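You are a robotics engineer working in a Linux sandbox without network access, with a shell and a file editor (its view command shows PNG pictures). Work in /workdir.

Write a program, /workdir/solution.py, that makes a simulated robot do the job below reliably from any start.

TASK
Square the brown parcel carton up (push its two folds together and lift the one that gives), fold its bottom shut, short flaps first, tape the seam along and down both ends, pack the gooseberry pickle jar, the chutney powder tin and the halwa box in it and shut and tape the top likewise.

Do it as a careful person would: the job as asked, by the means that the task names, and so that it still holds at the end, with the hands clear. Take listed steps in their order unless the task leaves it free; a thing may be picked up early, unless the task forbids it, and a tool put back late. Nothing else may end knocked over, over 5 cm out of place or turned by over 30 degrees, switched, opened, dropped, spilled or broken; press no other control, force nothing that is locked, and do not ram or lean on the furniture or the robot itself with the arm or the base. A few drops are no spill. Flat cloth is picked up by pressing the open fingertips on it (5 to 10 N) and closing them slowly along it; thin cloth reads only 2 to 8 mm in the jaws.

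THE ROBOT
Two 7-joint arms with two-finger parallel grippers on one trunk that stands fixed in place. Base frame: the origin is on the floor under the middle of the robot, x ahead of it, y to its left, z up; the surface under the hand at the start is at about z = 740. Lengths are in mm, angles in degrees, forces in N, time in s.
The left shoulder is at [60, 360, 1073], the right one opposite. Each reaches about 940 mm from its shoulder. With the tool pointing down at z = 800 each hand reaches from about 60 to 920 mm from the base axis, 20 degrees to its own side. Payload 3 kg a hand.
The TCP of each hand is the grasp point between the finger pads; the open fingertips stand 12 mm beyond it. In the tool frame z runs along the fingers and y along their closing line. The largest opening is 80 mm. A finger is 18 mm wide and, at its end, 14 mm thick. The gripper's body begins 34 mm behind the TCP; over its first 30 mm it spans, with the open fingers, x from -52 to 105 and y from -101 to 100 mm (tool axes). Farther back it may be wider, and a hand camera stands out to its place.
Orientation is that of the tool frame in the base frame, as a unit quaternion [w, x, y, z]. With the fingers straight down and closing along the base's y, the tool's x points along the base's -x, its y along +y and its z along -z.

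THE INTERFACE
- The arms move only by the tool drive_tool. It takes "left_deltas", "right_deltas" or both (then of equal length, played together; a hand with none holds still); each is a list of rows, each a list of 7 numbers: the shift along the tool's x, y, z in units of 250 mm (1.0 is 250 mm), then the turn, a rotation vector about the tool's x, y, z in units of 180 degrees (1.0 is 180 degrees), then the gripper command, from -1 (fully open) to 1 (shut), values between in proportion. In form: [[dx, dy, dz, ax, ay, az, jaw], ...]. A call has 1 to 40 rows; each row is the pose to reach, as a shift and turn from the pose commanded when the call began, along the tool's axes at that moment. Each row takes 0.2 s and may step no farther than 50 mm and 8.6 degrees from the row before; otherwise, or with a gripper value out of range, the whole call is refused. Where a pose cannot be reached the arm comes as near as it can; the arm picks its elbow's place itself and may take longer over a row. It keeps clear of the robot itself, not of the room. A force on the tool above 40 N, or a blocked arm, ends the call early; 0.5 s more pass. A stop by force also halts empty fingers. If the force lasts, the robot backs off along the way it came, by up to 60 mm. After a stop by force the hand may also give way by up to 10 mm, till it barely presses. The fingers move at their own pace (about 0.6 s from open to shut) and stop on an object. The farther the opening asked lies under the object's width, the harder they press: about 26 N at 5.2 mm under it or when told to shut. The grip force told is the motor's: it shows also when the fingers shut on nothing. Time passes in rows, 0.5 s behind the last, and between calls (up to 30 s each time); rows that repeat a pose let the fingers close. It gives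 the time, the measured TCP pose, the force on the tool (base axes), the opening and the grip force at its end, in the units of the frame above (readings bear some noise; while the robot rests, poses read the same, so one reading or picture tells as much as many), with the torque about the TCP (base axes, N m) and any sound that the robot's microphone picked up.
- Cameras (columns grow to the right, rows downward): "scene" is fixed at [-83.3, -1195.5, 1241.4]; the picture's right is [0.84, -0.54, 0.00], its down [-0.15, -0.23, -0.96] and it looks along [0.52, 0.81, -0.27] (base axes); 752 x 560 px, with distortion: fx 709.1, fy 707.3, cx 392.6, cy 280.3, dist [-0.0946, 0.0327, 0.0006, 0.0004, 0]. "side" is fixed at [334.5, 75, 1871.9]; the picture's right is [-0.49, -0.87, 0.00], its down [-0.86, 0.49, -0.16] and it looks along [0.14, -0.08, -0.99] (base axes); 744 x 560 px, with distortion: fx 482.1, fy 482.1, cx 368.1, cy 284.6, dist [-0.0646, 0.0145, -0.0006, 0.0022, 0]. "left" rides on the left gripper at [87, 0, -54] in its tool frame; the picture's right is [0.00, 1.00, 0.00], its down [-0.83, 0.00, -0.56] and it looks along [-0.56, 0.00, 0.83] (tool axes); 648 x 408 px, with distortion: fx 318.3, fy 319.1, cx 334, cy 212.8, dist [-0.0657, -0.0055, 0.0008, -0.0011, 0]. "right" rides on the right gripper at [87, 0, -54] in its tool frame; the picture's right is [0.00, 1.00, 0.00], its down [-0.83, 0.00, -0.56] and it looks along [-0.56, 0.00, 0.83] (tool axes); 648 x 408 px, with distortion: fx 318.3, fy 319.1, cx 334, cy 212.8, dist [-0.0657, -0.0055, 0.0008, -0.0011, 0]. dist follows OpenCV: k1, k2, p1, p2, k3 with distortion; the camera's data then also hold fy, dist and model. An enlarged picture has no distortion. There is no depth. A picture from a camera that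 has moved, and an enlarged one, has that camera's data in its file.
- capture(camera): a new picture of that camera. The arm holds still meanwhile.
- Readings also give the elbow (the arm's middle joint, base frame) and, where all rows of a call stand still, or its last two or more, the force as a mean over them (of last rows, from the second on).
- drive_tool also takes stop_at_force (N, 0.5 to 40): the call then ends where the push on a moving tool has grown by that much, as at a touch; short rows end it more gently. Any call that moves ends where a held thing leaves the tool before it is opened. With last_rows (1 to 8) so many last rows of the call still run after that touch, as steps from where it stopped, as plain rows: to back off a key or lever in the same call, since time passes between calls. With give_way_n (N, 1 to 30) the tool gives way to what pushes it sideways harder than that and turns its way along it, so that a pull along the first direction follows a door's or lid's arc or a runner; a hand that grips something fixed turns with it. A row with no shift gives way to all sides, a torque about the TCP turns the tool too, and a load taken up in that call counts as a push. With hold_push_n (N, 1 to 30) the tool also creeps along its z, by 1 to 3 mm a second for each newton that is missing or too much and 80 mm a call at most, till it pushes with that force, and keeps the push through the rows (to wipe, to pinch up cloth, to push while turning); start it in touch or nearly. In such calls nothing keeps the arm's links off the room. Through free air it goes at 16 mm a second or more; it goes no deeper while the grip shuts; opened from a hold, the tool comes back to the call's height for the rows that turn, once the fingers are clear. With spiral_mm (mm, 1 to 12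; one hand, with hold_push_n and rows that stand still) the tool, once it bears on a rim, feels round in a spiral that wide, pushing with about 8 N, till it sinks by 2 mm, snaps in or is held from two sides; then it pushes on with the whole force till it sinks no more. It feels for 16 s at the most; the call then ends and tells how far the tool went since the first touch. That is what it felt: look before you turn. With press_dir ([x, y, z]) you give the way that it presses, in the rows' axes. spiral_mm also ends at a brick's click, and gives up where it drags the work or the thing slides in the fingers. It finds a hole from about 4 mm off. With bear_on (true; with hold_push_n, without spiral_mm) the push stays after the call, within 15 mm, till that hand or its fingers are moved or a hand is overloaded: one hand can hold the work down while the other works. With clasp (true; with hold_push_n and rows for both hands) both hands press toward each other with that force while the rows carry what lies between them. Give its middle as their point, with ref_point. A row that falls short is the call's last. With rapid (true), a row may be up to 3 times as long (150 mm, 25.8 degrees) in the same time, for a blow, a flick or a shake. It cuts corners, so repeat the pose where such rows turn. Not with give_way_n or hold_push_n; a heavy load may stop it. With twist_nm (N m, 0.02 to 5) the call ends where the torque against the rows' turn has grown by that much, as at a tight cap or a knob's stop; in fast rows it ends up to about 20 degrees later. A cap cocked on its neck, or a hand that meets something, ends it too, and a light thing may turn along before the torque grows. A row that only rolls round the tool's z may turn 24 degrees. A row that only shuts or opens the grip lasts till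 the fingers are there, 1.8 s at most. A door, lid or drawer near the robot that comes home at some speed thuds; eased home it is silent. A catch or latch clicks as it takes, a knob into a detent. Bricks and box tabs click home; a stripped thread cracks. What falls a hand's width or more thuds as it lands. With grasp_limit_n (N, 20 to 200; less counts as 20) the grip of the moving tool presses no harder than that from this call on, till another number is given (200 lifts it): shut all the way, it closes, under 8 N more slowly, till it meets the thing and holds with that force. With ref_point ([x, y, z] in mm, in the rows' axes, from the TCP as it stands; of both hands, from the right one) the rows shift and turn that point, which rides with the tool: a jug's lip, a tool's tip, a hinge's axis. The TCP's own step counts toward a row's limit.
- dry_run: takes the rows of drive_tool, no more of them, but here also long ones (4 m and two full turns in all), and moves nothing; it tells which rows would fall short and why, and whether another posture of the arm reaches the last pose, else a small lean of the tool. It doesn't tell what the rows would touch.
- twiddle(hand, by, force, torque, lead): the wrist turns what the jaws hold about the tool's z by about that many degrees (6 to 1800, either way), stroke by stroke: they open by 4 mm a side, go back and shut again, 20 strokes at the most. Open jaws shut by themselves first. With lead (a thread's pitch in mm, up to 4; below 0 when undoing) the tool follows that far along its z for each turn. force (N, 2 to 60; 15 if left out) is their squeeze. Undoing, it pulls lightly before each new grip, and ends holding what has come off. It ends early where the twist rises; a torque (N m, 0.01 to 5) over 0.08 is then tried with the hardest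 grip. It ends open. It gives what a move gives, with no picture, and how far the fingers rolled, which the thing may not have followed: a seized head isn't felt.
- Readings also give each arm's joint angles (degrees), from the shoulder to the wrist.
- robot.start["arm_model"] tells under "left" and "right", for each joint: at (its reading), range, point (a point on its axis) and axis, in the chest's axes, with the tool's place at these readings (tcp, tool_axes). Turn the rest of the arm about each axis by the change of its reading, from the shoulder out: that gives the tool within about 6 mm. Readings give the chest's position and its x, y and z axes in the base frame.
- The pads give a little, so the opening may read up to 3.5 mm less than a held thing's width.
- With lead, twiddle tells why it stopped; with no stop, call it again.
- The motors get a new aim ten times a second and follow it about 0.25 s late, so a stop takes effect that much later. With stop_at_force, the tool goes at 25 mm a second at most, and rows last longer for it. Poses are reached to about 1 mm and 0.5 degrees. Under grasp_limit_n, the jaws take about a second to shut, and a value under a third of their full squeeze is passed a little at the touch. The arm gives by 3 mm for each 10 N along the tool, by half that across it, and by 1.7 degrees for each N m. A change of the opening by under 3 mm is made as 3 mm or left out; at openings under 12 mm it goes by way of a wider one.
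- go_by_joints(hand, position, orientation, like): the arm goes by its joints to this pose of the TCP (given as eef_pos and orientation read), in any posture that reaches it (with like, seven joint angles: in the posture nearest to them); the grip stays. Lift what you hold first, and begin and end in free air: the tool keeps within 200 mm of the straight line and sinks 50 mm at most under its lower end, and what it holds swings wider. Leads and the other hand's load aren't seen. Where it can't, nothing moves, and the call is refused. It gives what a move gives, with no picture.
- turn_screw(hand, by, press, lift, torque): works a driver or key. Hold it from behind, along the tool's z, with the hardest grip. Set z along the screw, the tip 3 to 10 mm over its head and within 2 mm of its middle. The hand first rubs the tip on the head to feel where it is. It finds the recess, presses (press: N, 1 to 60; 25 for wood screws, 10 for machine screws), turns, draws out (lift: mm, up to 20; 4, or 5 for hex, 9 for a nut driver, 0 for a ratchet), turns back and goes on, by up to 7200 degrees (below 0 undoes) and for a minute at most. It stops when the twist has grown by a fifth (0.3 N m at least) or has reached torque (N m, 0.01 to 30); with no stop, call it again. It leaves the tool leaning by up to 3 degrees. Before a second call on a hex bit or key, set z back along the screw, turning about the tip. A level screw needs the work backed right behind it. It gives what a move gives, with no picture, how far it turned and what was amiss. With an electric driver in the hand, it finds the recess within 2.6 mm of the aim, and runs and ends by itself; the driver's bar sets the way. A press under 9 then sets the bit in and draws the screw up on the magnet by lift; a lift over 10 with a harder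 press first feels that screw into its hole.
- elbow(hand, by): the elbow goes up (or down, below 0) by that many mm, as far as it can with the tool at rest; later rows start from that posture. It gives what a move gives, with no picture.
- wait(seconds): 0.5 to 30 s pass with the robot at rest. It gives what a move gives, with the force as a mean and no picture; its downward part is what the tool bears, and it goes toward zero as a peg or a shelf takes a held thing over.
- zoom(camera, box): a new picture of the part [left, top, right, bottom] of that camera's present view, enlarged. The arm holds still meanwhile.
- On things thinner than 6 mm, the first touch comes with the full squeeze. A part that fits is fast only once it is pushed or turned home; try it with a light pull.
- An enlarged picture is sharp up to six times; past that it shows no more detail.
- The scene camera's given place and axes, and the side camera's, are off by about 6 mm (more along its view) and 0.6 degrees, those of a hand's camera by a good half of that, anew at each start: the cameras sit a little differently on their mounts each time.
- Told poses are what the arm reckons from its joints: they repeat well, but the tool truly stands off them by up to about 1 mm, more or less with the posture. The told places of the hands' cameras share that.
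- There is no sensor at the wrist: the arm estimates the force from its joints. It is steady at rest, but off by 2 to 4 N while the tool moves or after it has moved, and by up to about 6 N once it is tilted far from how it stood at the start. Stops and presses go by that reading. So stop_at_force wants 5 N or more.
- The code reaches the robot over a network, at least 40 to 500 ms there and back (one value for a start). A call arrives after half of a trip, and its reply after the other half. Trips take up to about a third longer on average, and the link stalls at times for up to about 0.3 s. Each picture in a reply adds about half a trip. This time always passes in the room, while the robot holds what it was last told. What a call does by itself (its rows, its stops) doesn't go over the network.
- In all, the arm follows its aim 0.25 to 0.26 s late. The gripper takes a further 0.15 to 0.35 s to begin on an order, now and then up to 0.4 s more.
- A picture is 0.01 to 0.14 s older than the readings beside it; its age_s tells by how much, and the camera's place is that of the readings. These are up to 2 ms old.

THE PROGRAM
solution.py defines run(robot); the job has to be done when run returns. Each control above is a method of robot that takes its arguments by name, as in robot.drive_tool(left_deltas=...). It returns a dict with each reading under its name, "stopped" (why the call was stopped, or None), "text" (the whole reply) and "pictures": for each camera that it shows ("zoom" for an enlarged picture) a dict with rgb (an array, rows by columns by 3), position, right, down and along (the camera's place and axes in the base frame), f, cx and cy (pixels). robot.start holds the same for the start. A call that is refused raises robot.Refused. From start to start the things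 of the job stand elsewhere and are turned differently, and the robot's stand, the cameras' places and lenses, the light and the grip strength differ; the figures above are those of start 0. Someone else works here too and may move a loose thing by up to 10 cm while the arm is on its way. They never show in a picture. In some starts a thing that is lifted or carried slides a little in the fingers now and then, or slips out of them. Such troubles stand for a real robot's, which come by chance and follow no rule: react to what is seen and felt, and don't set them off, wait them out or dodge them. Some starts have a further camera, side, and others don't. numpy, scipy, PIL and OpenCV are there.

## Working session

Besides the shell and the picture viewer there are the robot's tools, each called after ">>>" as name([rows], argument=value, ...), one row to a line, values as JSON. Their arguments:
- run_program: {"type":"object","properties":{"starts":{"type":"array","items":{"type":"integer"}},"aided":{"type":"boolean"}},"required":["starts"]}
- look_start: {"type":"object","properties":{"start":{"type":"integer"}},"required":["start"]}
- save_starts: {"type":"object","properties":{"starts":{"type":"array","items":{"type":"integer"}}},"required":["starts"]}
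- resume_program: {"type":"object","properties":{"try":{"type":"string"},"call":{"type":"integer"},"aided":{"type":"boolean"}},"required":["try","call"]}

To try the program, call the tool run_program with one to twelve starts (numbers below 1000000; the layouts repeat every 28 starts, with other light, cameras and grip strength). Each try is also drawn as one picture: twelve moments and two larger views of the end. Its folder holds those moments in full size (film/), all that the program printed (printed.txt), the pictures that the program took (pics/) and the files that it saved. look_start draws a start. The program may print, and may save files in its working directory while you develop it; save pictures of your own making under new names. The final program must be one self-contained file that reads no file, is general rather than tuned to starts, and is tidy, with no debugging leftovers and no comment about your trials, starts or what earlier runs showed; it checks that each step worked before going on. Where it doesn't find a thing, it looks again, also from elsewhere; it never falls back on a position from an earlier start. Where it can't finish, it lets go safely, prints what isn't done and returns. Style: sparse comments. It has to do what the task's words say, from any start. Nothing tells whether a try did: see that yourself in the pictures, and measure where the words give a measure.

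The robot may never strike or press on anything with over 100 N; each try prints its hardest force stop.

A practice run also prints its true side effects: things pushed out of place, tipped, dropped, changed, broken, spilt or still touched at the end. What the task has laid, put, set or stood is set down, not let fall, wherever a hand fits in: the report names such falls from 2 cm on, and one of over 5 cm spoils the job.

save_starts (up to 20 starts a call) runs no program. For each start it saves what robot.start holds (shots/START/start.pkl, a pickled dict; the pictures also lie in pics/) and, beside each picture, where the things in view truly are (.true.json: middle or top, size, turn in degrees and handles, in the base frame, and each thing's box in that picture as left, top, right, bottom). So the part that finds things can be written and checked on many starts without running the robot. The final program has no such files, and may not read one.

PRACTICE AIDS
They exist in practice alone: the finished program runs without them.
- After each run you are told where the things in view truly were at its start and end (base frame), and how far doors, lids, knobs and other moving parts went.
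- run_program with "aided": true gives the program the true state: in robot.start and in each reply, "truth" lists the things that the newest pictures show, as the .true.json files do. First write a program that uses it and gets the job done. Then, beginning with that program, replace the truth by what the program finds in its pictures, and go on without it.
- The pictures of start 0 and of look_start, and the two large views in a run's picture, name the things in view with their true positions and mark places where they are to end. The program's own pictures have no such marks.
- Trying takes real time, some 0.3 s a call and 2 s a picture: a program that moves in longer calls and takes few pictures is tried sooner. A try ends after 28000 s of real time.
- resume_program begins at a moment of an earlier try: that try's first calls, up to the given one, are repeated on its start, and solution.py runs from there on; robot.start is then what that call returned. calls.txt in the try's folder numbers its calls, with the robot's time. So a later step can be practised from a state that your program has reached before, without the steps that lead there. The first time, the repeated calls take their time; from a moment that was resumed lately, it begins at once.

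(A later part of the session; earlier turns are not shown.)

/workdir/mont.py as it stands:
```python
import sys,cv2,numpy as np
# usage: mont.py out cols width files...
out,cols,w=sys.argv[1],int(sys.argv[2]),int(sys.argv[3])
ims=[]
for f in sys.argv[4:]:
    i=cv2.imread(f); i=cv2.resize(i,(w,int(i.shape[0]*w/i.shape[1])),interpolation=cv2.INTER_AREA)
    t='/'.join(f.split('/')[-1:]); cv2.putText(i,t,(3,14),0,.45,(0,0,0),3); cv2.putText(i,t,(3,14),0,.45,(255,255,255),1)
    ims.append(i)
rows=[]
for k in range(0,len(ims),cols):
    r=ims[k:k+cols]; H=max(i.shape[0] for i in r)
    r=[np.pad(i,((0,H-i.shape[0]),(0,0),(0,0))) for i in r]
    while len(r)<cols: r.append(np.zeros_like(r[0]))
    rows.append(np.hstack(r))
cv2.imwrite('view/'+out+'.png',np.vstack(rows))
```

```bash
cd /workdir; tail -4 runs/033_start21/calls.txt; for r in 018 020; do echo == $r; sed -n '/^def run/,$p' runs/${r}_start21/solution.py; done; cat runs/018_start21/log.txt | cut -c1-260 | head -30
```

```text
135 181.1 s capture
136 184.1 s drive_tool
137 184.2 s capture
138 184.3 s zoom
== 018
def run(robot):
    b=Bot(robot); M=toolM(19); t=V(-1,0,0)
    b.go(right=[(V(540,-260,1060),frame(-UP,V(0,1,0)))],left=[(V(490,60,850),frame(-UP,V(0,1,0)),0),(V(490,60,775),)])
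    b.go(left=[(V(490,60,761),)],step=5); brief(b)
    P=lambda x,z,ps:gunpose(V(x,-150,z),t,ps,M)
    b.go(right=[P(590,850,0)]); b.show(); gstate(b,'hang')
    b.go(right=[P(590,785,0)]); b.last=robot.wait(seconds=.5); gstate(b,'above')
    zoom_at(b,'scene',V(560,-150,830),130)
    b.go(right=[P(590,755,0)],stop_at_force=6,step=4); gstate(b,'touch')
    z=b.pose('right')[0][2]-188.5; print('z',z)
    b.go(right=[P(590,z-1,0)]); gstate(b,'press')
    for x in(580,560,520,470):
        b.go(right=[P(x,z-1,0)],step=8); gstate(b,x)
    zoom_at(b,'scene',V(520,-150,800),130)
    b.go(right=[P(460,z+40,0)],step=8); gstate(b,'lift')
    zoom_at(b,'scene',V(520,-150,800),130)
    b.go(right=[P(450,z+40,-30)],step=12); gstate(b,'tilt')
    b.go(right=[P(440,z+50,-55)],step=12); gstate(b,'tilt')
    zoom_at(b,'scene',V(520,-150,800),130)
== 020
def run(robot):
    b=Bot(robot); M=toolM(17.2); t=V(-1,0,0)
    b.go(left=[(V(490,60,900),),(V(490,330,1000),)])
    for y,x0,ps,dz in((20,500,30,7),(20,520,-43,6)):
        P=lambda x,z:gunpose(V(x,y,z),t,ps,M)
        b.go(right=[P(x0,810),P(x0,775)]); gstate(b,f'--- {ps}')
        b.go(right=[P(x0,762-dz)],step=3); b.last=robot.wait(seconds=.5); gstate(b,'press')
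        b.go(right=[P(x0-50,762-dz)],step=8); gstate(b,'drag')
        zoom_at(b,'scene',V(x0-30,y,790),80)
        b.go(right=[P(x0-60,790)],step=8); gstate(b,'lift')
        zoom_at(b,'scene',V(x0-30,y,790),80)
 t 19.0  | l [490.2  59.9 761.2] F[-0.8  0.5  0.9] w0.0 | r [ 540.4 -259.6 1060.7] F[ 0.6  0.1 -5.3] w22.0
 t 21.4 stopped None
    left [490.1, 59.9, 761.4] F [0.1, -1.7, -0.6] T [0.02, 0.02, -0.07] w 0.0 14.9 q [24.2, 31.0, 8.9, 129.9, -14.1, 19.9, -44.9]
    right [624.2, -150.1, 1038.6] F [-1.4, -1.1, -4.2] T [-0.24, -0.06, 0.07] w 22.0 20.2 q [5.6, 14.4, -1.9, 118.0, 78.2, 74.6, 49.6]
hang [ 624.2 -150.1 1038.6] F [-1.4 -1.1 -4.2] T [-0.24, -0.06, 0.07] w 22.0 20.2  c[-43.7  16.6  16.5] h[ 45.4  -1.  -13.7] [] 
above [ 623.7 -149.7  973.6] F [-1.  -0.7 -3.7] T [0.16, -0.06, -0.03] w 22.0 19.7  c[-43.9  17.   15.9] h[ 44.4   0.6 -13.5] [] 
touch [ 624.3 -149.4  952.1] F [-2.1 -0.9 -2.2] T [0.03, -0.22, -0.01] w 22.0 19.4  c[-44.1  17.6  16.7] h[ 44.8  -0.2 -14. ] [] stopped in row 8 (right hand): the force on the tool changed
z 763.6
press [ 622.1 -150.2  951.9] F [-0.7  0.2 -0.6] T [0.2, -0.02, 0.12] w 22.0 19.8  c[-44.   16.9  16.4] h[ 44.9  -0.1 -14.2] [] 
580 [ 612.7 -150.4  952.1] F [-0.7 -0.8 -1.6] T [0.34, 0.02, -0.02] w 22.0 19.9  c[-44.3  17.4  15.8] h[ 44.8   0.2 -14. ] [] 
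560 [ 591.9 -150.4  952.2] F [ 0.8 -0.5  1.2] T [0.52, 0.21, 0.04] w 22.0 20.2  c[-44.2  17.2  16.6] h[ 44.7  -0.  -13.8] [] 
520 [ 552.7 -150.7  952.3] F [0.  1.  2.8] T [0.2, -0.25, -0.17] w 22.0 20.3  c[-44.2  17.4  16.9] h[ 44.8   0.2 -13.5] [] 
470 [ 503.2 -150.4  952.3] F [1.7 0.4 3.1] T [0.22, 0.07, 0.17] w 22.0 19.8  c[-43.4  16.9  16.2] h[ 44.7  -0.3 -13.7] [] 
lift [ 492.  -149.5  991.4] F [-0.2 -0.1 -5.7] T [0.24, 0.04, 0.13] w 22.0 20.3  c[-43.7  17.   15.5] h[ 44.6  -0.  -13.7] [] 
tilt [ 572.5 -150.5  950. ] F [-1.8 -0.9 -3.8] T [0.13, -0.16, 0.07] w 22.0 20.1  c[-43.8  17.   16.4] h[ 45.2   0.  -13.8] [] 
tilt [ 612.6 -149.9  894.2] F [-1.6  1.3 -2.5] T [0.11, -0.39, -0.01] w 22.0 20.8  c[-44.3  17.2  16. ] h[ 45.2  -0.6 -14.4] [] 
```

```bash
cd /workdir; ls runs/020_start21/pics runs/033_start21/pics | tail -60 | tr '\n' ' '; python3 mont.py a 2 800 runs/033_start21/film/11* runs/020_start21/film/11* $(ls runs/033_start21/pics/*zoom*.png | tail -1) $(ls runs/020_start21/pics/*zoom*.png | tail -1)
```

```text
033_zoom.json 033_zoom.png 035_right.json 035_right.png 036_zoom.json 036_zoom.png 039_right.json 039_right.png 042_right.json 042_right.png 045_right.json 045_right.png 046_zoom.json 046_zoom.png 048_right.json 048_right.png 049_zoom.json 049_zoom.png  runs/033_start21/pics: 120_side.json 120_side.png 121_side.json 121_side.png 124_side.json 124_side.png 127_side.json 127_side.png 130_side.json 130_side.png 135_side.json 135_side.png 137_side.json 137_side.png 139_side.json 139_side.png 141_side.json 141_side.png 143_side.json 143_side.png 145_side.json 145_side.png 147_side.json 147_side.png 152_side.json 152_side.png 154_side.json 154_side.png 156_side.json 156_side.png 158_side.json 158_side.png 161_side.json 161_side.png 163_side.json 163_side.png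 165_side.json 165_side.png 166_zoom.json 166_zoom.png 
```

View /workdir/view/a.png

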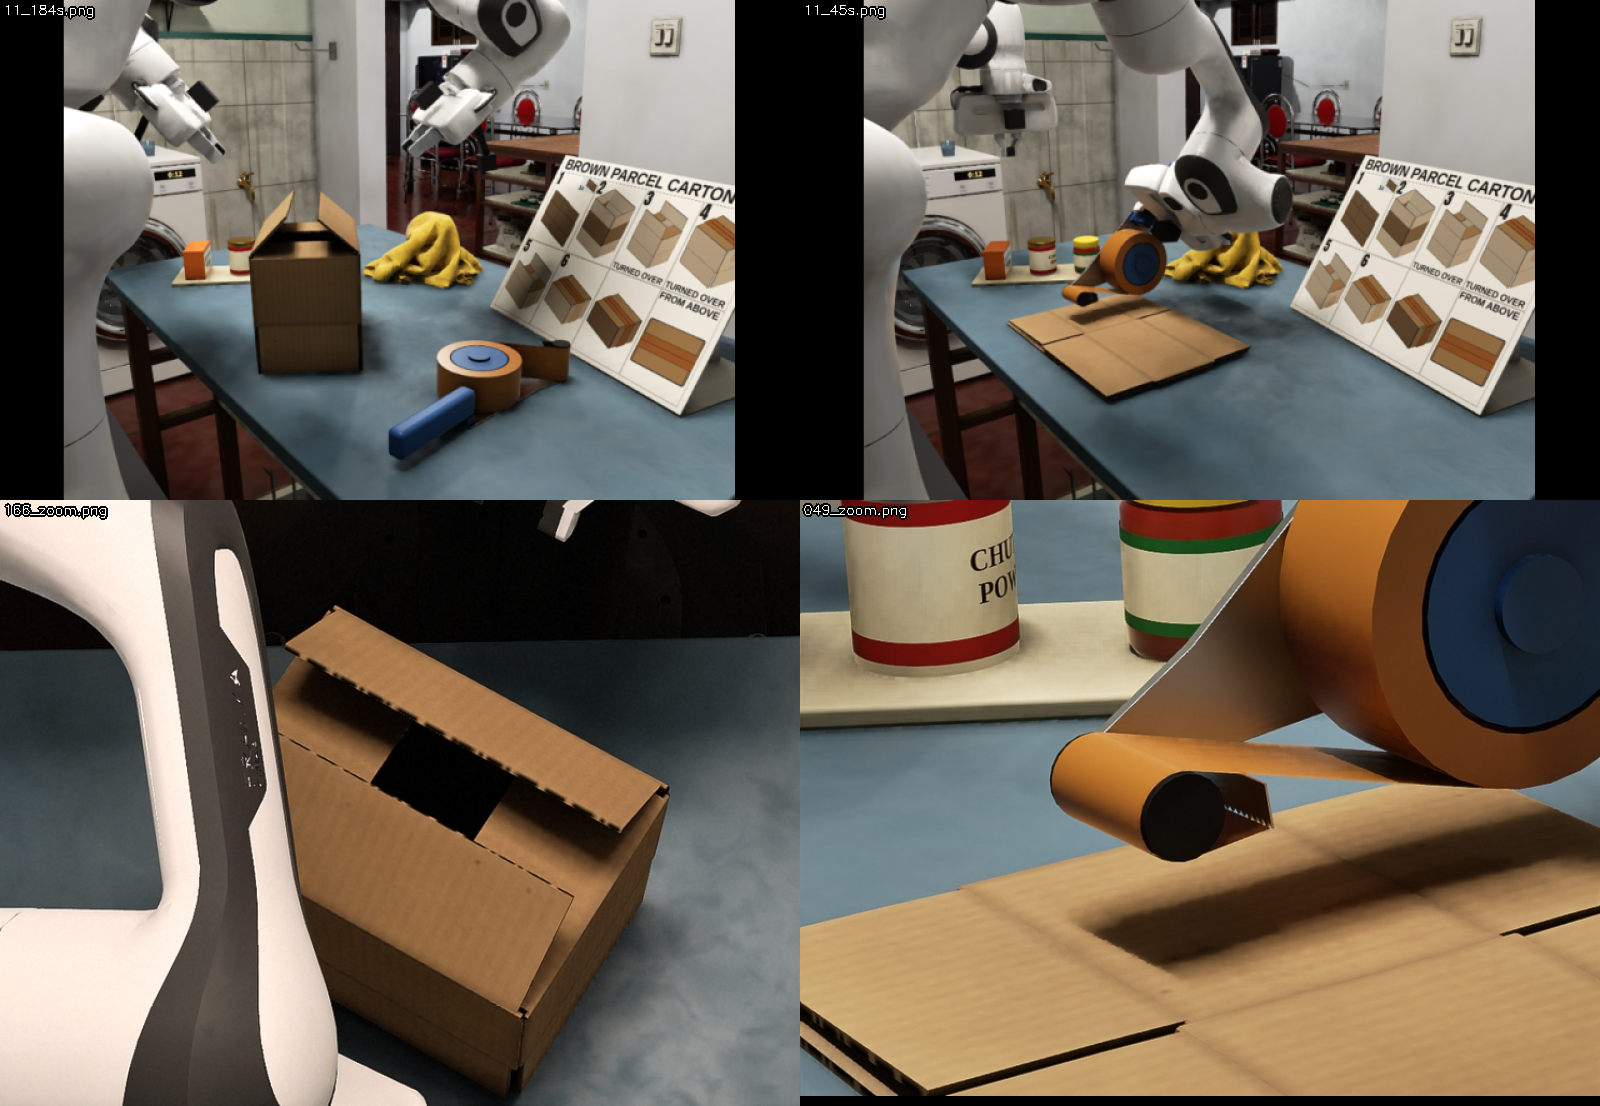

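```bash
cd /workdir && ls && cat lib0.py && cat lib1.py
```

```text
cl.py
exp1.py
exp2.py
exp3.py
fl.py
gun.py
kin.py
kt.py
kt2.py
kt3.py
kt4.py
kt5.py
last.sh
lay.py
lib0.py
lib1.py
log.txt
mont.py
off.py
pics
runs
shots
solution.py
sq.py
start0
view
import numpy as np, cv2, math
from scipy.spatial.transform import Rotation as Rot, Slerp
np.set_printoptions(precision=1, suppress=True, linewidth=200)
def V(*a): return np.array(a, float)
def unit(v):
    v=np.asarray(v,float); return v/np.linalg.norm(v)
def q2R(q): return Rot.from_quat([q[1],q[2],q[3],q[0]]).as_matrix()
def R2q(R):
    q=Rot.from_matrix(R).as_quat(); return [float(q[3]),float(q[0]),float(q[1]),float(q[2])]
def rot(axis,deg): return Rot.from_rotvec(unit(axis)*math.radians(deg)).as_matrix()
def frame(z,x):
    z=unit(z); x=np.asarray(x,float); x=unit(x-z*(x@z)); return np.column_stack([x,np.cross(z,x),z])
DOWN=frame([0,0,-1],[-1,0,0])
UP=V(0,0,1)
class Bot:
    def __init__(s,robot):
        s.r=robot; s.last=robot.start; s.jaw={}; s.cmd={}
        for h in('left','right'):
            s.cmd[h]=s.pose(h)
            w=s.last[h+'_grip_width']
            s.jaw[h]=1.0 if s.last[h+'_grasp_force']>3 else 1-w/40
    def pose(s,h): return np.array(s.last[h+'_eef_pos'],float),q2R(s.last[h+'_orientation'])
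    def F(s,h): return np.array(s.last[h+'_ft_force'],float)
    def show(s,tag=''):
        L=s.last
        print(tag,'t',L['t'],'stopped',L['stopped'])
        for h in('left','right'):
            print('   ',h,L[h+'_eef_pos'],'F',L[h+'_ft_force'],'T',L[h+'_torque'],'w',L[h+'_grip_width'],L[h+'_grasp_force'],'q',L[h+'_joint angles'])
    def rows(s,paths,**kw):
        n=max(len(p) for p in paths.values())
        for i in range(0,n,40):
            args={}
            for h,p in paths.items():
                p=list(p)+[p[-1]]*(n-len(p)); p0,R0=s.cmd[h]
                args[h+'_deltas']=[[*map(float,R0.T@(a-p0)/250),*map(float,Rot.from_matrix(R0.T@R).as_rotvec()/math.pi),float(np.clip(j,-1,1))] for a,R,j in p[i:i+40]]
            s.last=s.r.drive_tool(**args,**kw)
            for h,p in paths.items():
                e=p[min(i+39,len(p)-1)]; s.jaw[h]=e[2]
                m=s.pose(h)
                off=np.linalg.norm(m[0]-e[0])>8+.4*np.linalg.norm(s.F(h)) or math.degrees(Rot.from_matrix(m[1].T@e[1]).magnitude())>7
                if off and not s.last['stopped']: s.last['stopped']='short '+h; print('SHORT',s.last['text'][:400])
                s.cmd[h]=m if s.last['stopped'] else (e[0],e[1])
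            if s.last['stopped']: break
        return s.last
    def seg(s,a,b,step=45,turn=8,n=None):
        ang=math.degrees(Rot.from_matrix(a[1].T@b[1]).magnitude())
        n=n or max(1,math.ceil(np.linalg.norm(b[0]-a[0])/step),math.ceil(ang/turn))
        rv=Rot.from_matrix(a[1].T@b[1]).as_rotvec()
        return [(a[0]+(b[0]-a[0])*t,a[1]@Rot.from_rotvec(rv*t).as_matrix(),b[2]) for t in np.arange(1,n+1)/n]
    def path(s,h,way,step=45,turn=8):
        a=(*s.cmd[h],s.jaw[h]); out=[]
        for w in way:
            b=(np.asarray(w[0],float) if w[0] is not None else a[0], w[1] if len(w)>1 and w[1] is not None else a[1], 1-w[2]/40 if len(w)>2 and w[2] is not None else a[2])
            out+=s.seg(a,b,step,turn); a=b
        return out
    def go(s,left=None,right=None,step=45,turn=8,**kw):
        return s.rows({h:s.path(h,w,step,turn) for h,w in(('left',left),('right',right)) if w},**kw)
def look_pose(cam,target,xhint):
    al=unit(np.asarray(target,float)-cam); r=np.cross(np.asarray(xhint,float),al); r=unit(r); d=np.cross(al,r)
    C=np.column_stack([r,d,al]); T=np.column_stack([V(0,1,0),unit([-.83,0,-.56]),unit([-.56,0,.83])])
    R=C@T.T
    return np.asarray(cam,float)-R@V(87,0,-54),R
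def proj(pic,P):
    P=np.asarray(P,float)-pic['position']; z=P@pic['along']; x=P@pic['right']/z; y=P@pic['down']/z
    d=pic.get('dist')
    if d is not None:
        r2=x*x+y*y; k=1+d[0]*r2+d[1]*r2*r2
        x,y=x*k+2*d[2]*x*y+d[3]*(r2+2*x*x),y*k+d[2]*(r2+2*y*y)+2*d[3]*x*y
    return np.stack([pic['cx']+pic['f']*x,pic['cy']+pic.get('fy',pic['f'])*y],-1)
def campic(b,cam):
    if cam not in b.r.start['pictures']: b.r.start['pictures'][cam]=b.r.capture(camera=cam)['pictures'][cam]
    pic=dict(b.r.start['pictures'][cam])
    if cam in('left','right'):
        p,R=b.pose(cam); pic.update(position=p+R@V(87,0,-54),right=R@V(0,1,0),down=R@unit([-.83,0,-.56]),along=R@unit([-.56,0,.83]))
    return pic
def zoom_at(b,cam,P,half):
    pic=campic(b,cam); u,v=proj(pic,P); H,W=pic['rgb'].shape[:2]
    hy=half*pic['f']/((np.asarray(P)-pic['position'])@pic['along']); hx=hy*W/H
    hx,hy=min(hx,W/2),min(hy,H/2)
    u=np.clip(u,hx,W-hx); v=np.clip(v,hy,H-hy)
    b.last=b.r.zoom(camera=cam,box=[int(u-hx),int(v-hy),int(u+hx),int(v+hy)]) if 0 else b.last
    return b.r.zoom(camera=cam,box=[int(u-hx),int(v-hy),int(u+hx),int(v+hy)])
def truth(r):
    t=r['truth']
    return {x['name'].replace('brown parcel ',''):x for x in t}
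def ctruth(b,cams=('side',),tag=''):
    T={}
    for c in cams:
        r=b.r.capture(camera=c); T.update(truth(r))
    s=tag+' '
    if 'carton' in T: x=T['carton']; s+=f"front {x['centre']} yaw {x['yaw']} tilt {x['tilt']} "
    if 'carton inside' in T: x=T['carton inside']; s+=f"in {x['top']} {x['yaw']} "
    s+=' '.join(f"{''.join(w[:2] for w in n.split()[1:3])}={x['now']:.1f}" for n,x in sorted(T.items()) if 'now' in x)
    print(s); return T
def brief(b,tag=''):
    L=b.last
    print(tag,'t',L['t'],(L['stopped'] or '')[:70],'|',' | '.join(f"{h[0]} {np.array(L[h+'_eef_pos'])} F{np.array(L[h+'_ft_force'])} w{L[h+'_grip_width']}" for h in('left','right')))
import builtins,os
_log=open('log.txt','w')
def print(*a): builtins.print(*a,file=_log,flush=True)
def wall(b,tag=''):
    T=truth(b.r.capture(camera='side')); w=[x['now'] if 'back' not in n else 180-x['now'] for n,x in T.items() if 'wall' in n]
    x=T.get('carton',{})
    print(tag,'FL',b.F('left'),'FR',b.F('right'),'L',b.pose('left')[0],'R',b.pose('right')[0],'th',w[:1],x.get('centre'),x.get('tilt'),(b.last['stopped'] or '')[:50])
    return w[0] if w else 0
def sind(a): return math.sin(math.radians(a))
def cosd(a): return math.cos(math.radians(a))

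def gunT(b,cam='side',tag=''):
    T=truth(b.r.capture(camera=cam))
    for n,x in T.items():
        if 'tape' in n: print(tag,n,{k:v for k,v in x.items() if k not in('name','box')})
    return T

def joints(b,h,p,R,like=None):
    kw={} if like is None else {'like':[float(v) for v in like]}
    b.last=b.r.go_by_joints(hand=h,position=[float(v) for v in p],orientation=R2q(R),**kw); b.cmd[h]=b.pose(h)
    print('joints',h,b.last[h+'_joint angles'],b.last['stopped'],np.linalg.norm(b.cmd[h][0]-p))
def state(b,tag='',cams=('side',)):
    T={}
    for c in cams: T.update(truth(b.r.capture(camera=c)))
    x=T.get('carton',{})
    print(tag,'FL',b.F('left'),'FR',b.F('right'),x.get('centre'),x.get('yaw'),x.get('tilt'),' '.join(f"{''.join(w[0] for w in n.split()[1:3])}={x['now']:.0f}" for n,x in sorted(T.items()) if 'now' in x),(b.last['stopped'] or '')[:60])
    return T
def cfit(T,th=None):
    w=[x['now'] if 'back' not in n else 180-x['now'] for n,x in T.items() if 'wall' in n]
    th=w[0] if w else (th or 90); d=140*V(cosd(th),0,sind(th)); n=V(-sind(th),0,cosd(th)); A,B=V(-100,0,0),V(100,0,0)
    M={'left wall':A+d,'right wall':B,'back wall':B+d}; P,Q=[],[]
    for e,g in(('bottom',-1),('top',1)):
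        M.update({f'front {e} flap':V(0,51*g,-1.3),f'back {e} flap':d+V(0,51*g,1.9),f'left {e} flap':A+d/2+1.7*n+V(0,47*g,0),f'right {e} flap':B+d/2-1.7*n+V(0,47*g,0)})
    for k,v in M.items():
        if 'carton '+k in T:
            x=T['carton '+k]; P.append(v); Q.append(x['pivot'])
            if 'wall' in k: P.append(v+V(0,-100,0)); Q.append(V(*x['pivot'])+100*V(*x['axis']))
    if 'carton' in T: P.append(V(0,0,-1.3)); Q.append(T['carton']['centre'])
    P,Q=np.array(P,float),np.array(Q,float)
    R=Rot.align_vectors(Q-Q.mean(0),P-P.mean(0))[0].as_matrix()
    return Q.mean(0)-R@P.mean(0),R,th
def alltr(b,cams=('side',)):
    T={}
    for c in cams: T.update(truth(b.r.capture(camera=c)))
    return T
import pickle
_st=pickle.load(open('/workdir/shots/21/start.pkl','rb'))
ARM={h:Arm(_st,h) for h in('left','right')}
def track(a,q,path,cen=3):
    m=99; Q=[]
    for p,R in path:
        if cen: q,e=a.ik(q,p,R,2,centre=cen)
        q,e=a.ik(q,p,R,15); m=min(m,a.margin(q) if e<3e-3 else -e*100); Q.append(q)
    return m,Q
def cands(a,q0,p,R,n=8):
    rng=np.random.default_rng(0); out=[]
    for i in range(n):
        q,e=a.ik(q0 if i==0 else np.clip(q0+rng.normal(0,45,7),a.lo,a.hi),p,R,50,centre=8)
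        q,e=a.ik(q,p,R,20)
        if e<2e-3: out.append(q)
    return out
def plan(b,h,P,n=8):
    a=ARM[h]; q0=np.array(b.last[h+'_joint angles']); k=len(P)//2; res=[]
    for q in cands(a,q0,*P[k],n):
        m1,Q1=track(a,q,P[k:]); m2,Q2=track(a,q,P[:k][::-1]); res.append((min(m1,m2),Q2[-1],Q1[-1]))
    if not res: return -99,None
    res.sort(key=lambda r:-(min(r[0],25)-.01*abs(r[1]-q0).sum()))
    print('plan',h,round(res[0][0]),res[0][1].round(),res[0][2].round()); return res[0][0],res[0][1]
def qs(b): return f"qL{np.round(b.last['left_joint angles'])} qR{np.round(b.last['right_joint angles'])}"
def dry(b,h,path):
    p0,R0=b.cmd[h]
    return b.r.dry_run(**{h+'_deltas':[[*map(float,R0.T@(a-p0)/250),*map(float,Rot.from_matrix(R0.T@R).as_rotvec()/math.pi),float(b.jaw[h])] for a,R in path]})
```

```bash
cd /workdir && cat kin.py && cat fl.py && cat gun.py && cat exp3.py && cat runs/012_start21/solution.py | tail -60
```

```text
class Arm:
    def __init__(s,start,h):
        m=start['arm_model'][h]; C=np.array(start['chest axes'],float).T; o=np.array(start['chest position'],float)
        s.q0=np.array(m['at'],float); s.lo,s.hi=np.array(m['range'],float).T
        s.pt=np.array(m['point'],float)@C.T+o; s.ax=np.array([unit(C@a) for a in np.array(m['axis'],float)])
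        s.tcp=C@np.array(m['tcp'],float)+o; s.R=Rot.from_matrix(C@np.array(m['tool_axes'],float).T).as_matrix()
        s.K=np.array([[[0,-a[2],a[1]],[a[2],0,-a[0]],[-a[1],a[0],0]] for a in s.ax]); s.K2=s.K@s.K
    def fk(s,q):
        a=np.radians(q-s.q0); E=np.eye(3)+np.sin(a)[:,None,None]*s.K+(1-np.cos(a))[:,None,None]*s.K2
        R=np.eye(3); t=np.zeros(3); P=np.empty((7,3)); A=np.empty((7,3))
        for i in range(7):
            P[i]=R@s.pt[i]+t; A[i]=R@s.ax[i]; R=R@E[i]; t=P[i]-R@s.pt[i]
        return R@s.tcp+t,R@s.R,P,A
    def step(s,q,p,R,null=None):
        p0,R0,P,A=s.fk(q)
        J=np.vstack([np.cross(A,p0-P).T/300,A.T]); e=np.r_[(p-p0)/300,cv2.Rodrigues(R@R0.T)[0][:,0]]
        Ji=J.T@np.linalg.inv(J@J.T+1e-4*np.eye(6)); d=Ji@e
        if null is not None: n=np.radians(null); d+=n-Ji@(J@n)
        d*=min(1,.35/max(1e-9,abs(d).max()))
        return q+np.degrees(d),np.linalg.norm(e)
    def ik(s,q,p,R,n=40,centre=0):
        q=np.array(q,float)
        for _ in range(n):
            u=(2*q-s.lo-s.hi)/(s.hi-s.lo)
            q,e=s.step(q,p,R,-centre*np.sign(u)*abs(u)**5 if centre else None); q=np.clip(q,s.lo,s.hi)
            if e<1e-3 and not centre: break
        return q,e
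    def margin(s,q): return float(np.minimum(q-s.lo,s.hi-q).min())
def ufit(T):
    o,R,th=cfit(T); e=unit(R[:,0]*V(1,1,0)); n=unit(R[:,2]*V(1,1,0))
    c=o+70*(e*cosd(th)+n*sind(th)); return V(c[0],c[1],740),e,n,th
def reach(b,h,way,up=120):
    hi=(way[0][0]+UP*up,way[0][1]); m,q=plan(b,h,[hi]+way); joints(b,h,*hi,q)
def crease_short(b,c,e,zh,deep=-7,p=37,cam=1):
    def P(g,s,z):
        inw=-g*e; R=frame(inw*cosd(p)-UP*sind(p),UP*cam)
        return c+g*e*(101.7-s)+UP*(zh+z)-R@V(-9*cam,0,12),R
    G={'left':-1,'right':1}
    for h,g in G.items(): reach(b,h,[P(g,-45,35),P(g,17,deep)],90)
    def mv(*W,**kw): b.go(**{h:[(*P(g,*w),0) for w in W] for h,g in G.items()},**kw)
    mv((-45,35)); print(qs(b))
    for W in(((-15,35),(0,32)),((17,22),),((17,5),),((17,deep),),((17,10),),((17,30),(-10,45),(-45,60))):
        mv(*W,step=6); T=state(b,W[-1]); print(ufit(T))
        if b.last['stopped']: return
    b.go(**{h:[(b.cmd[h][0]+UP*80+g*e*120,)] for h,g in G.items()}); return T
def press_short(b,c,e,n,zh,h='right',off=25):
    R=frame(-UP,n); P=lambda s,z:(c+n*off+e*s+UP*(zh+z+12),R)
    reach(b,h,[P(0,85),P(0,-30)],30)
    b.go(**{h:[(*P(0,85),80)]})
    for W in(((0,0),),((0,-12),),((0,-20),),((0,45),)):
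        b.go(**{h:[P(*w) for w in W]},step=10); T=state(b,W[-1],('side','right'))
        if b.last['stopped']: return
def pusher(c,n,g,p,cam,zh=172):
    R=frame(g*n*cosd(p)-UP*sind(p),UP*cam)
    Q=lambda s,z:(c+g*n*(s-71.7)+UP*(zh+z)-R@V(0,0,12),R)
    f=V(sind(p),cosd(p))
    edge=[V(70*sind(a)-1.75*cosd(a),70*cosd(a)+1.75*sind(a))+(9-u)*f for a,u in zip((-3,5,13,21,29),(3,6.5,9.5,12,14))]
    return Q,[edge[0]-V(25,-1)]+edge,f*9
def fold_long(b,h,c,n,g,p,cam,zh=172):
    Q,E,f=pusher(c,n,g,p,cam,zh); W=[E[:2],E[2:4],E[4:],[V(36,35)+f],[V(32,15)+f],[V(28,-4)+f]]
    reach(b,h,[Q(-80,110),Q(*E[1]),Q(*W[-1][-1])],90)
    b.go(**{h:[(*Q(-80,110),30)]}); print(qs(b))
    for w in W:
        b.go(**{h:[Q(*x) for x in w]},step=8); state(b,w[-1])
        if b.last['stopped']: return
    return Q,f
def toolM(al,cam=1):
    x=V(-cosd(al),0,-sind(al))*cam; z=V(sind(al),0,-cosd(al)); return np.column_stack([x,np.cross(z,x),z])
def gunpose(roller,t,psi,M):
    gx=-UP*cosd(psi)-t*sind(psi); gz=np.cross(UP,t); G=np.column_stack([gx,np.cross(gz,gx),gz])
    return roller-G@V(188.5,-33,0),G@M
def gstate(b,tag,cam='right'):
    T=truth(b.r.capture(camera=cam)); p,R=b.pose('right'); s=''
    for n,x in T.items():
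        if 'tape gun' in n:
            s+=f" c{R.T@(V(*x['centre'])-p)} h{R.T@(V(*x['handles'][0])-p)}"
        elif 'tape' in n: s+=f" {n} { {k:v for k,v in x.items() if k not in('name','box')} }"
    L=b.last; snd=[l for l in L['text'].split('\n') if 'sound' in l or 'heard' in l]
    print(tag,p,'F',b.F('right'),'T',L['right_torque'],'w',L['right_grip_width'],L['right_grasp_force'],s,snd,(L['stopped'] or '')[:60])
def run(robot):
    b=Bot(robot); c,e,n,th=ufit(alltr(b)); zh=168; print(c,e,n)
    b.go(right=[(b.cmd['right'][0]+V(60,-150,30),)],left=[(b.cmd['left'][0]+UP*80,None,80)])
    R=frame(-UP,-n); P=lambda s,z:(c-n*28+e*s+UP*(zh+z+12),R)
    reach(b,'left',[P(0,85),P(0,-30)],100); state(b,'reach')
    b.go(left=[(*P(0,85),80)]); b.go(left=[P(0,30)],step=15); state(b,'30'); b.go(left=[P(0,-12)],step=15); state(b,'hold')
    r=fold_long(b,'right',c,n,-1,42,-1)
    if not r: return
    b.go(left=[P(0,190)]); state(b,'left up')
    r2=fold_long(b,'left',c,n,1,50,-1)
    if not r2: return
    b.go(right=[r[0](30,50),r[0](-60,120)],left=[r2[0](30,50),r2[0](-60,120)],step=15); state(b,'rest')
    zoom_at(b,'side',c+UP*200,150)
    d=pic.get('dist')
    if d is not None:
        r2=x*x+y*y; k=1+d[0]*r2+d[1]*r2*r2
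        x,y=x*k+2*d[2]*x*y+d[3]*(r2+2*x*x),y*k+d[2]*(r2+2*y*y)+2*d[3]*x*y
    return np.stack([pic['cx']+pic['f']*x,pic['cy']+pic.get('fy',pic['f'])*y],-1)
def campic(b,cam):
    pic=dict(b.r.start['pictures'][cam])
    if cam in('left','right'):
        p,R=b.pose(cam); pic.update(position=p+R@V(87,0,-54),right=R@V(0,1,0),down=R@unit([-.83,0,-.56]),along=R@unit([-.56,0,.83]))
    return pic
def zoom_at(b,cam,P,half):
    pic=campic(b,cam); u,v=proj(pic,P); H,W=pic['rgb'].shape[:2]
    hy=half*pic['f']/((np.asarray(P)-pic['position'])@pic['along']); hx=hy*W/H
    hx,hy=min(hx,W/2),min(hy,H/2)
    u=np.clip(u,hx,W-hx); v=np.clip(v,hy,H-hy)
    b.last=b.r.zoom(camera=cam,box=[int(u-hx),int(v-hy),int(u+hx),int(v+hy)]) if 0 else b.last
    return b.r.zoom(camera=cam,box=[int(u-hx),int(v-hy),int(u+hx),int(v+hy)])
def truth(r):
    t=r['truth']
    return {x['name'].replace('brown parcel ',''):x for x in t}
def ctruth(b,cams=('side',),tag=''):
    T={}
    for c in cams:
        r=b.r.capture(camera=c); T.update(truth(r))
    s=tag+' '
    if 'carton' in T: x=T['carton']; s+=f"front {x['centre']} yaw {x['yaw']} tilt {x['tilt']} "
    if 'carton inside' in T: x=T['carton inside']; s+=f"in {x['top']} {x['yaw']} "
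    s+=' '.join(f"{''.join(w[:2] for w in n.split()[1:3])}={x['now']:.1f}" for n,x in sorted(T.items()) if 'now' in x)
    print(s); return T
def brief(b,tag=''):
    L=b.last
    print(tag,'t',L['t'],(L['stopped'] or '')[:70],'|',' | '.join(f"{h[0]} {np.array(L[h+'_eef_pos'])} F{np.array(L[h+'_ft_force'])} w{L[h+'_grip_width']}" for h in('left','right')))
import builtins,os
_log=open('log.txt','w')
def print(*a): builtins.print(*a,file=_log,flush=True)
def wall(b,tag=''):
    T=truth(b.r.capture(camera='side')); w=[x['now'] if 'back' not in n else 180-x['now'] for n,x in T.items() if 'wall' in n]
    x=T.get('carton',{})
    print(tag,'FL',b.F('left'),'FR',b.F('right'),'L',b.pose('left')[0],'R',b.pose('right')[0],'th',w[:1],x.get('centre'),x.get('tilt'),(b.last['stopped'] or '')[:50])
    return w[0] if w else 0
def sind(a): return math.sin(math.radians(a))
def cosd(a): return math.cos(math.radians(a))

def gunT(b,cam='side',tag=''):
    T=truth(b.r.capture(camera=cam))
    for n,x in T.items():
        if 'tape' in n: print(tag,n,{k:v for k,v in x.items() if k not in('name','box')})
    return T
def run(robot):
    b=Bot(robot)
    b.go(right=[(V(500,-400,1050),DOWN)])
    T=gunT(b,'right'); g=T['blue tape gun']
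    G=rot(UP,g['yaw']); o=V(*g['centre'])
    p=o+G@V(-47,-17.5,0); R=frame(-UP,-G[:,0])
    b.go(right=[(p+UP*100,R,60),(p,)]); b.show()
    b.go(right=[(None,None,0)]*3); b.show(); print(b.last['text'][:1200])
    b.go(right=[(p+UP*60,)],step=10); b.last=robot.wait(seconds=1); b.show(); gunT(b,'right')
    zoom_at(b,'scene',o+UP*50,130)
    b.go(right=[(p+UP*250,)],step=20); b.last=robot.wait(seconds=1); b.show(); gunT(b,'right')
    zoom_at(b,'scene',o+UP*230,160)
```

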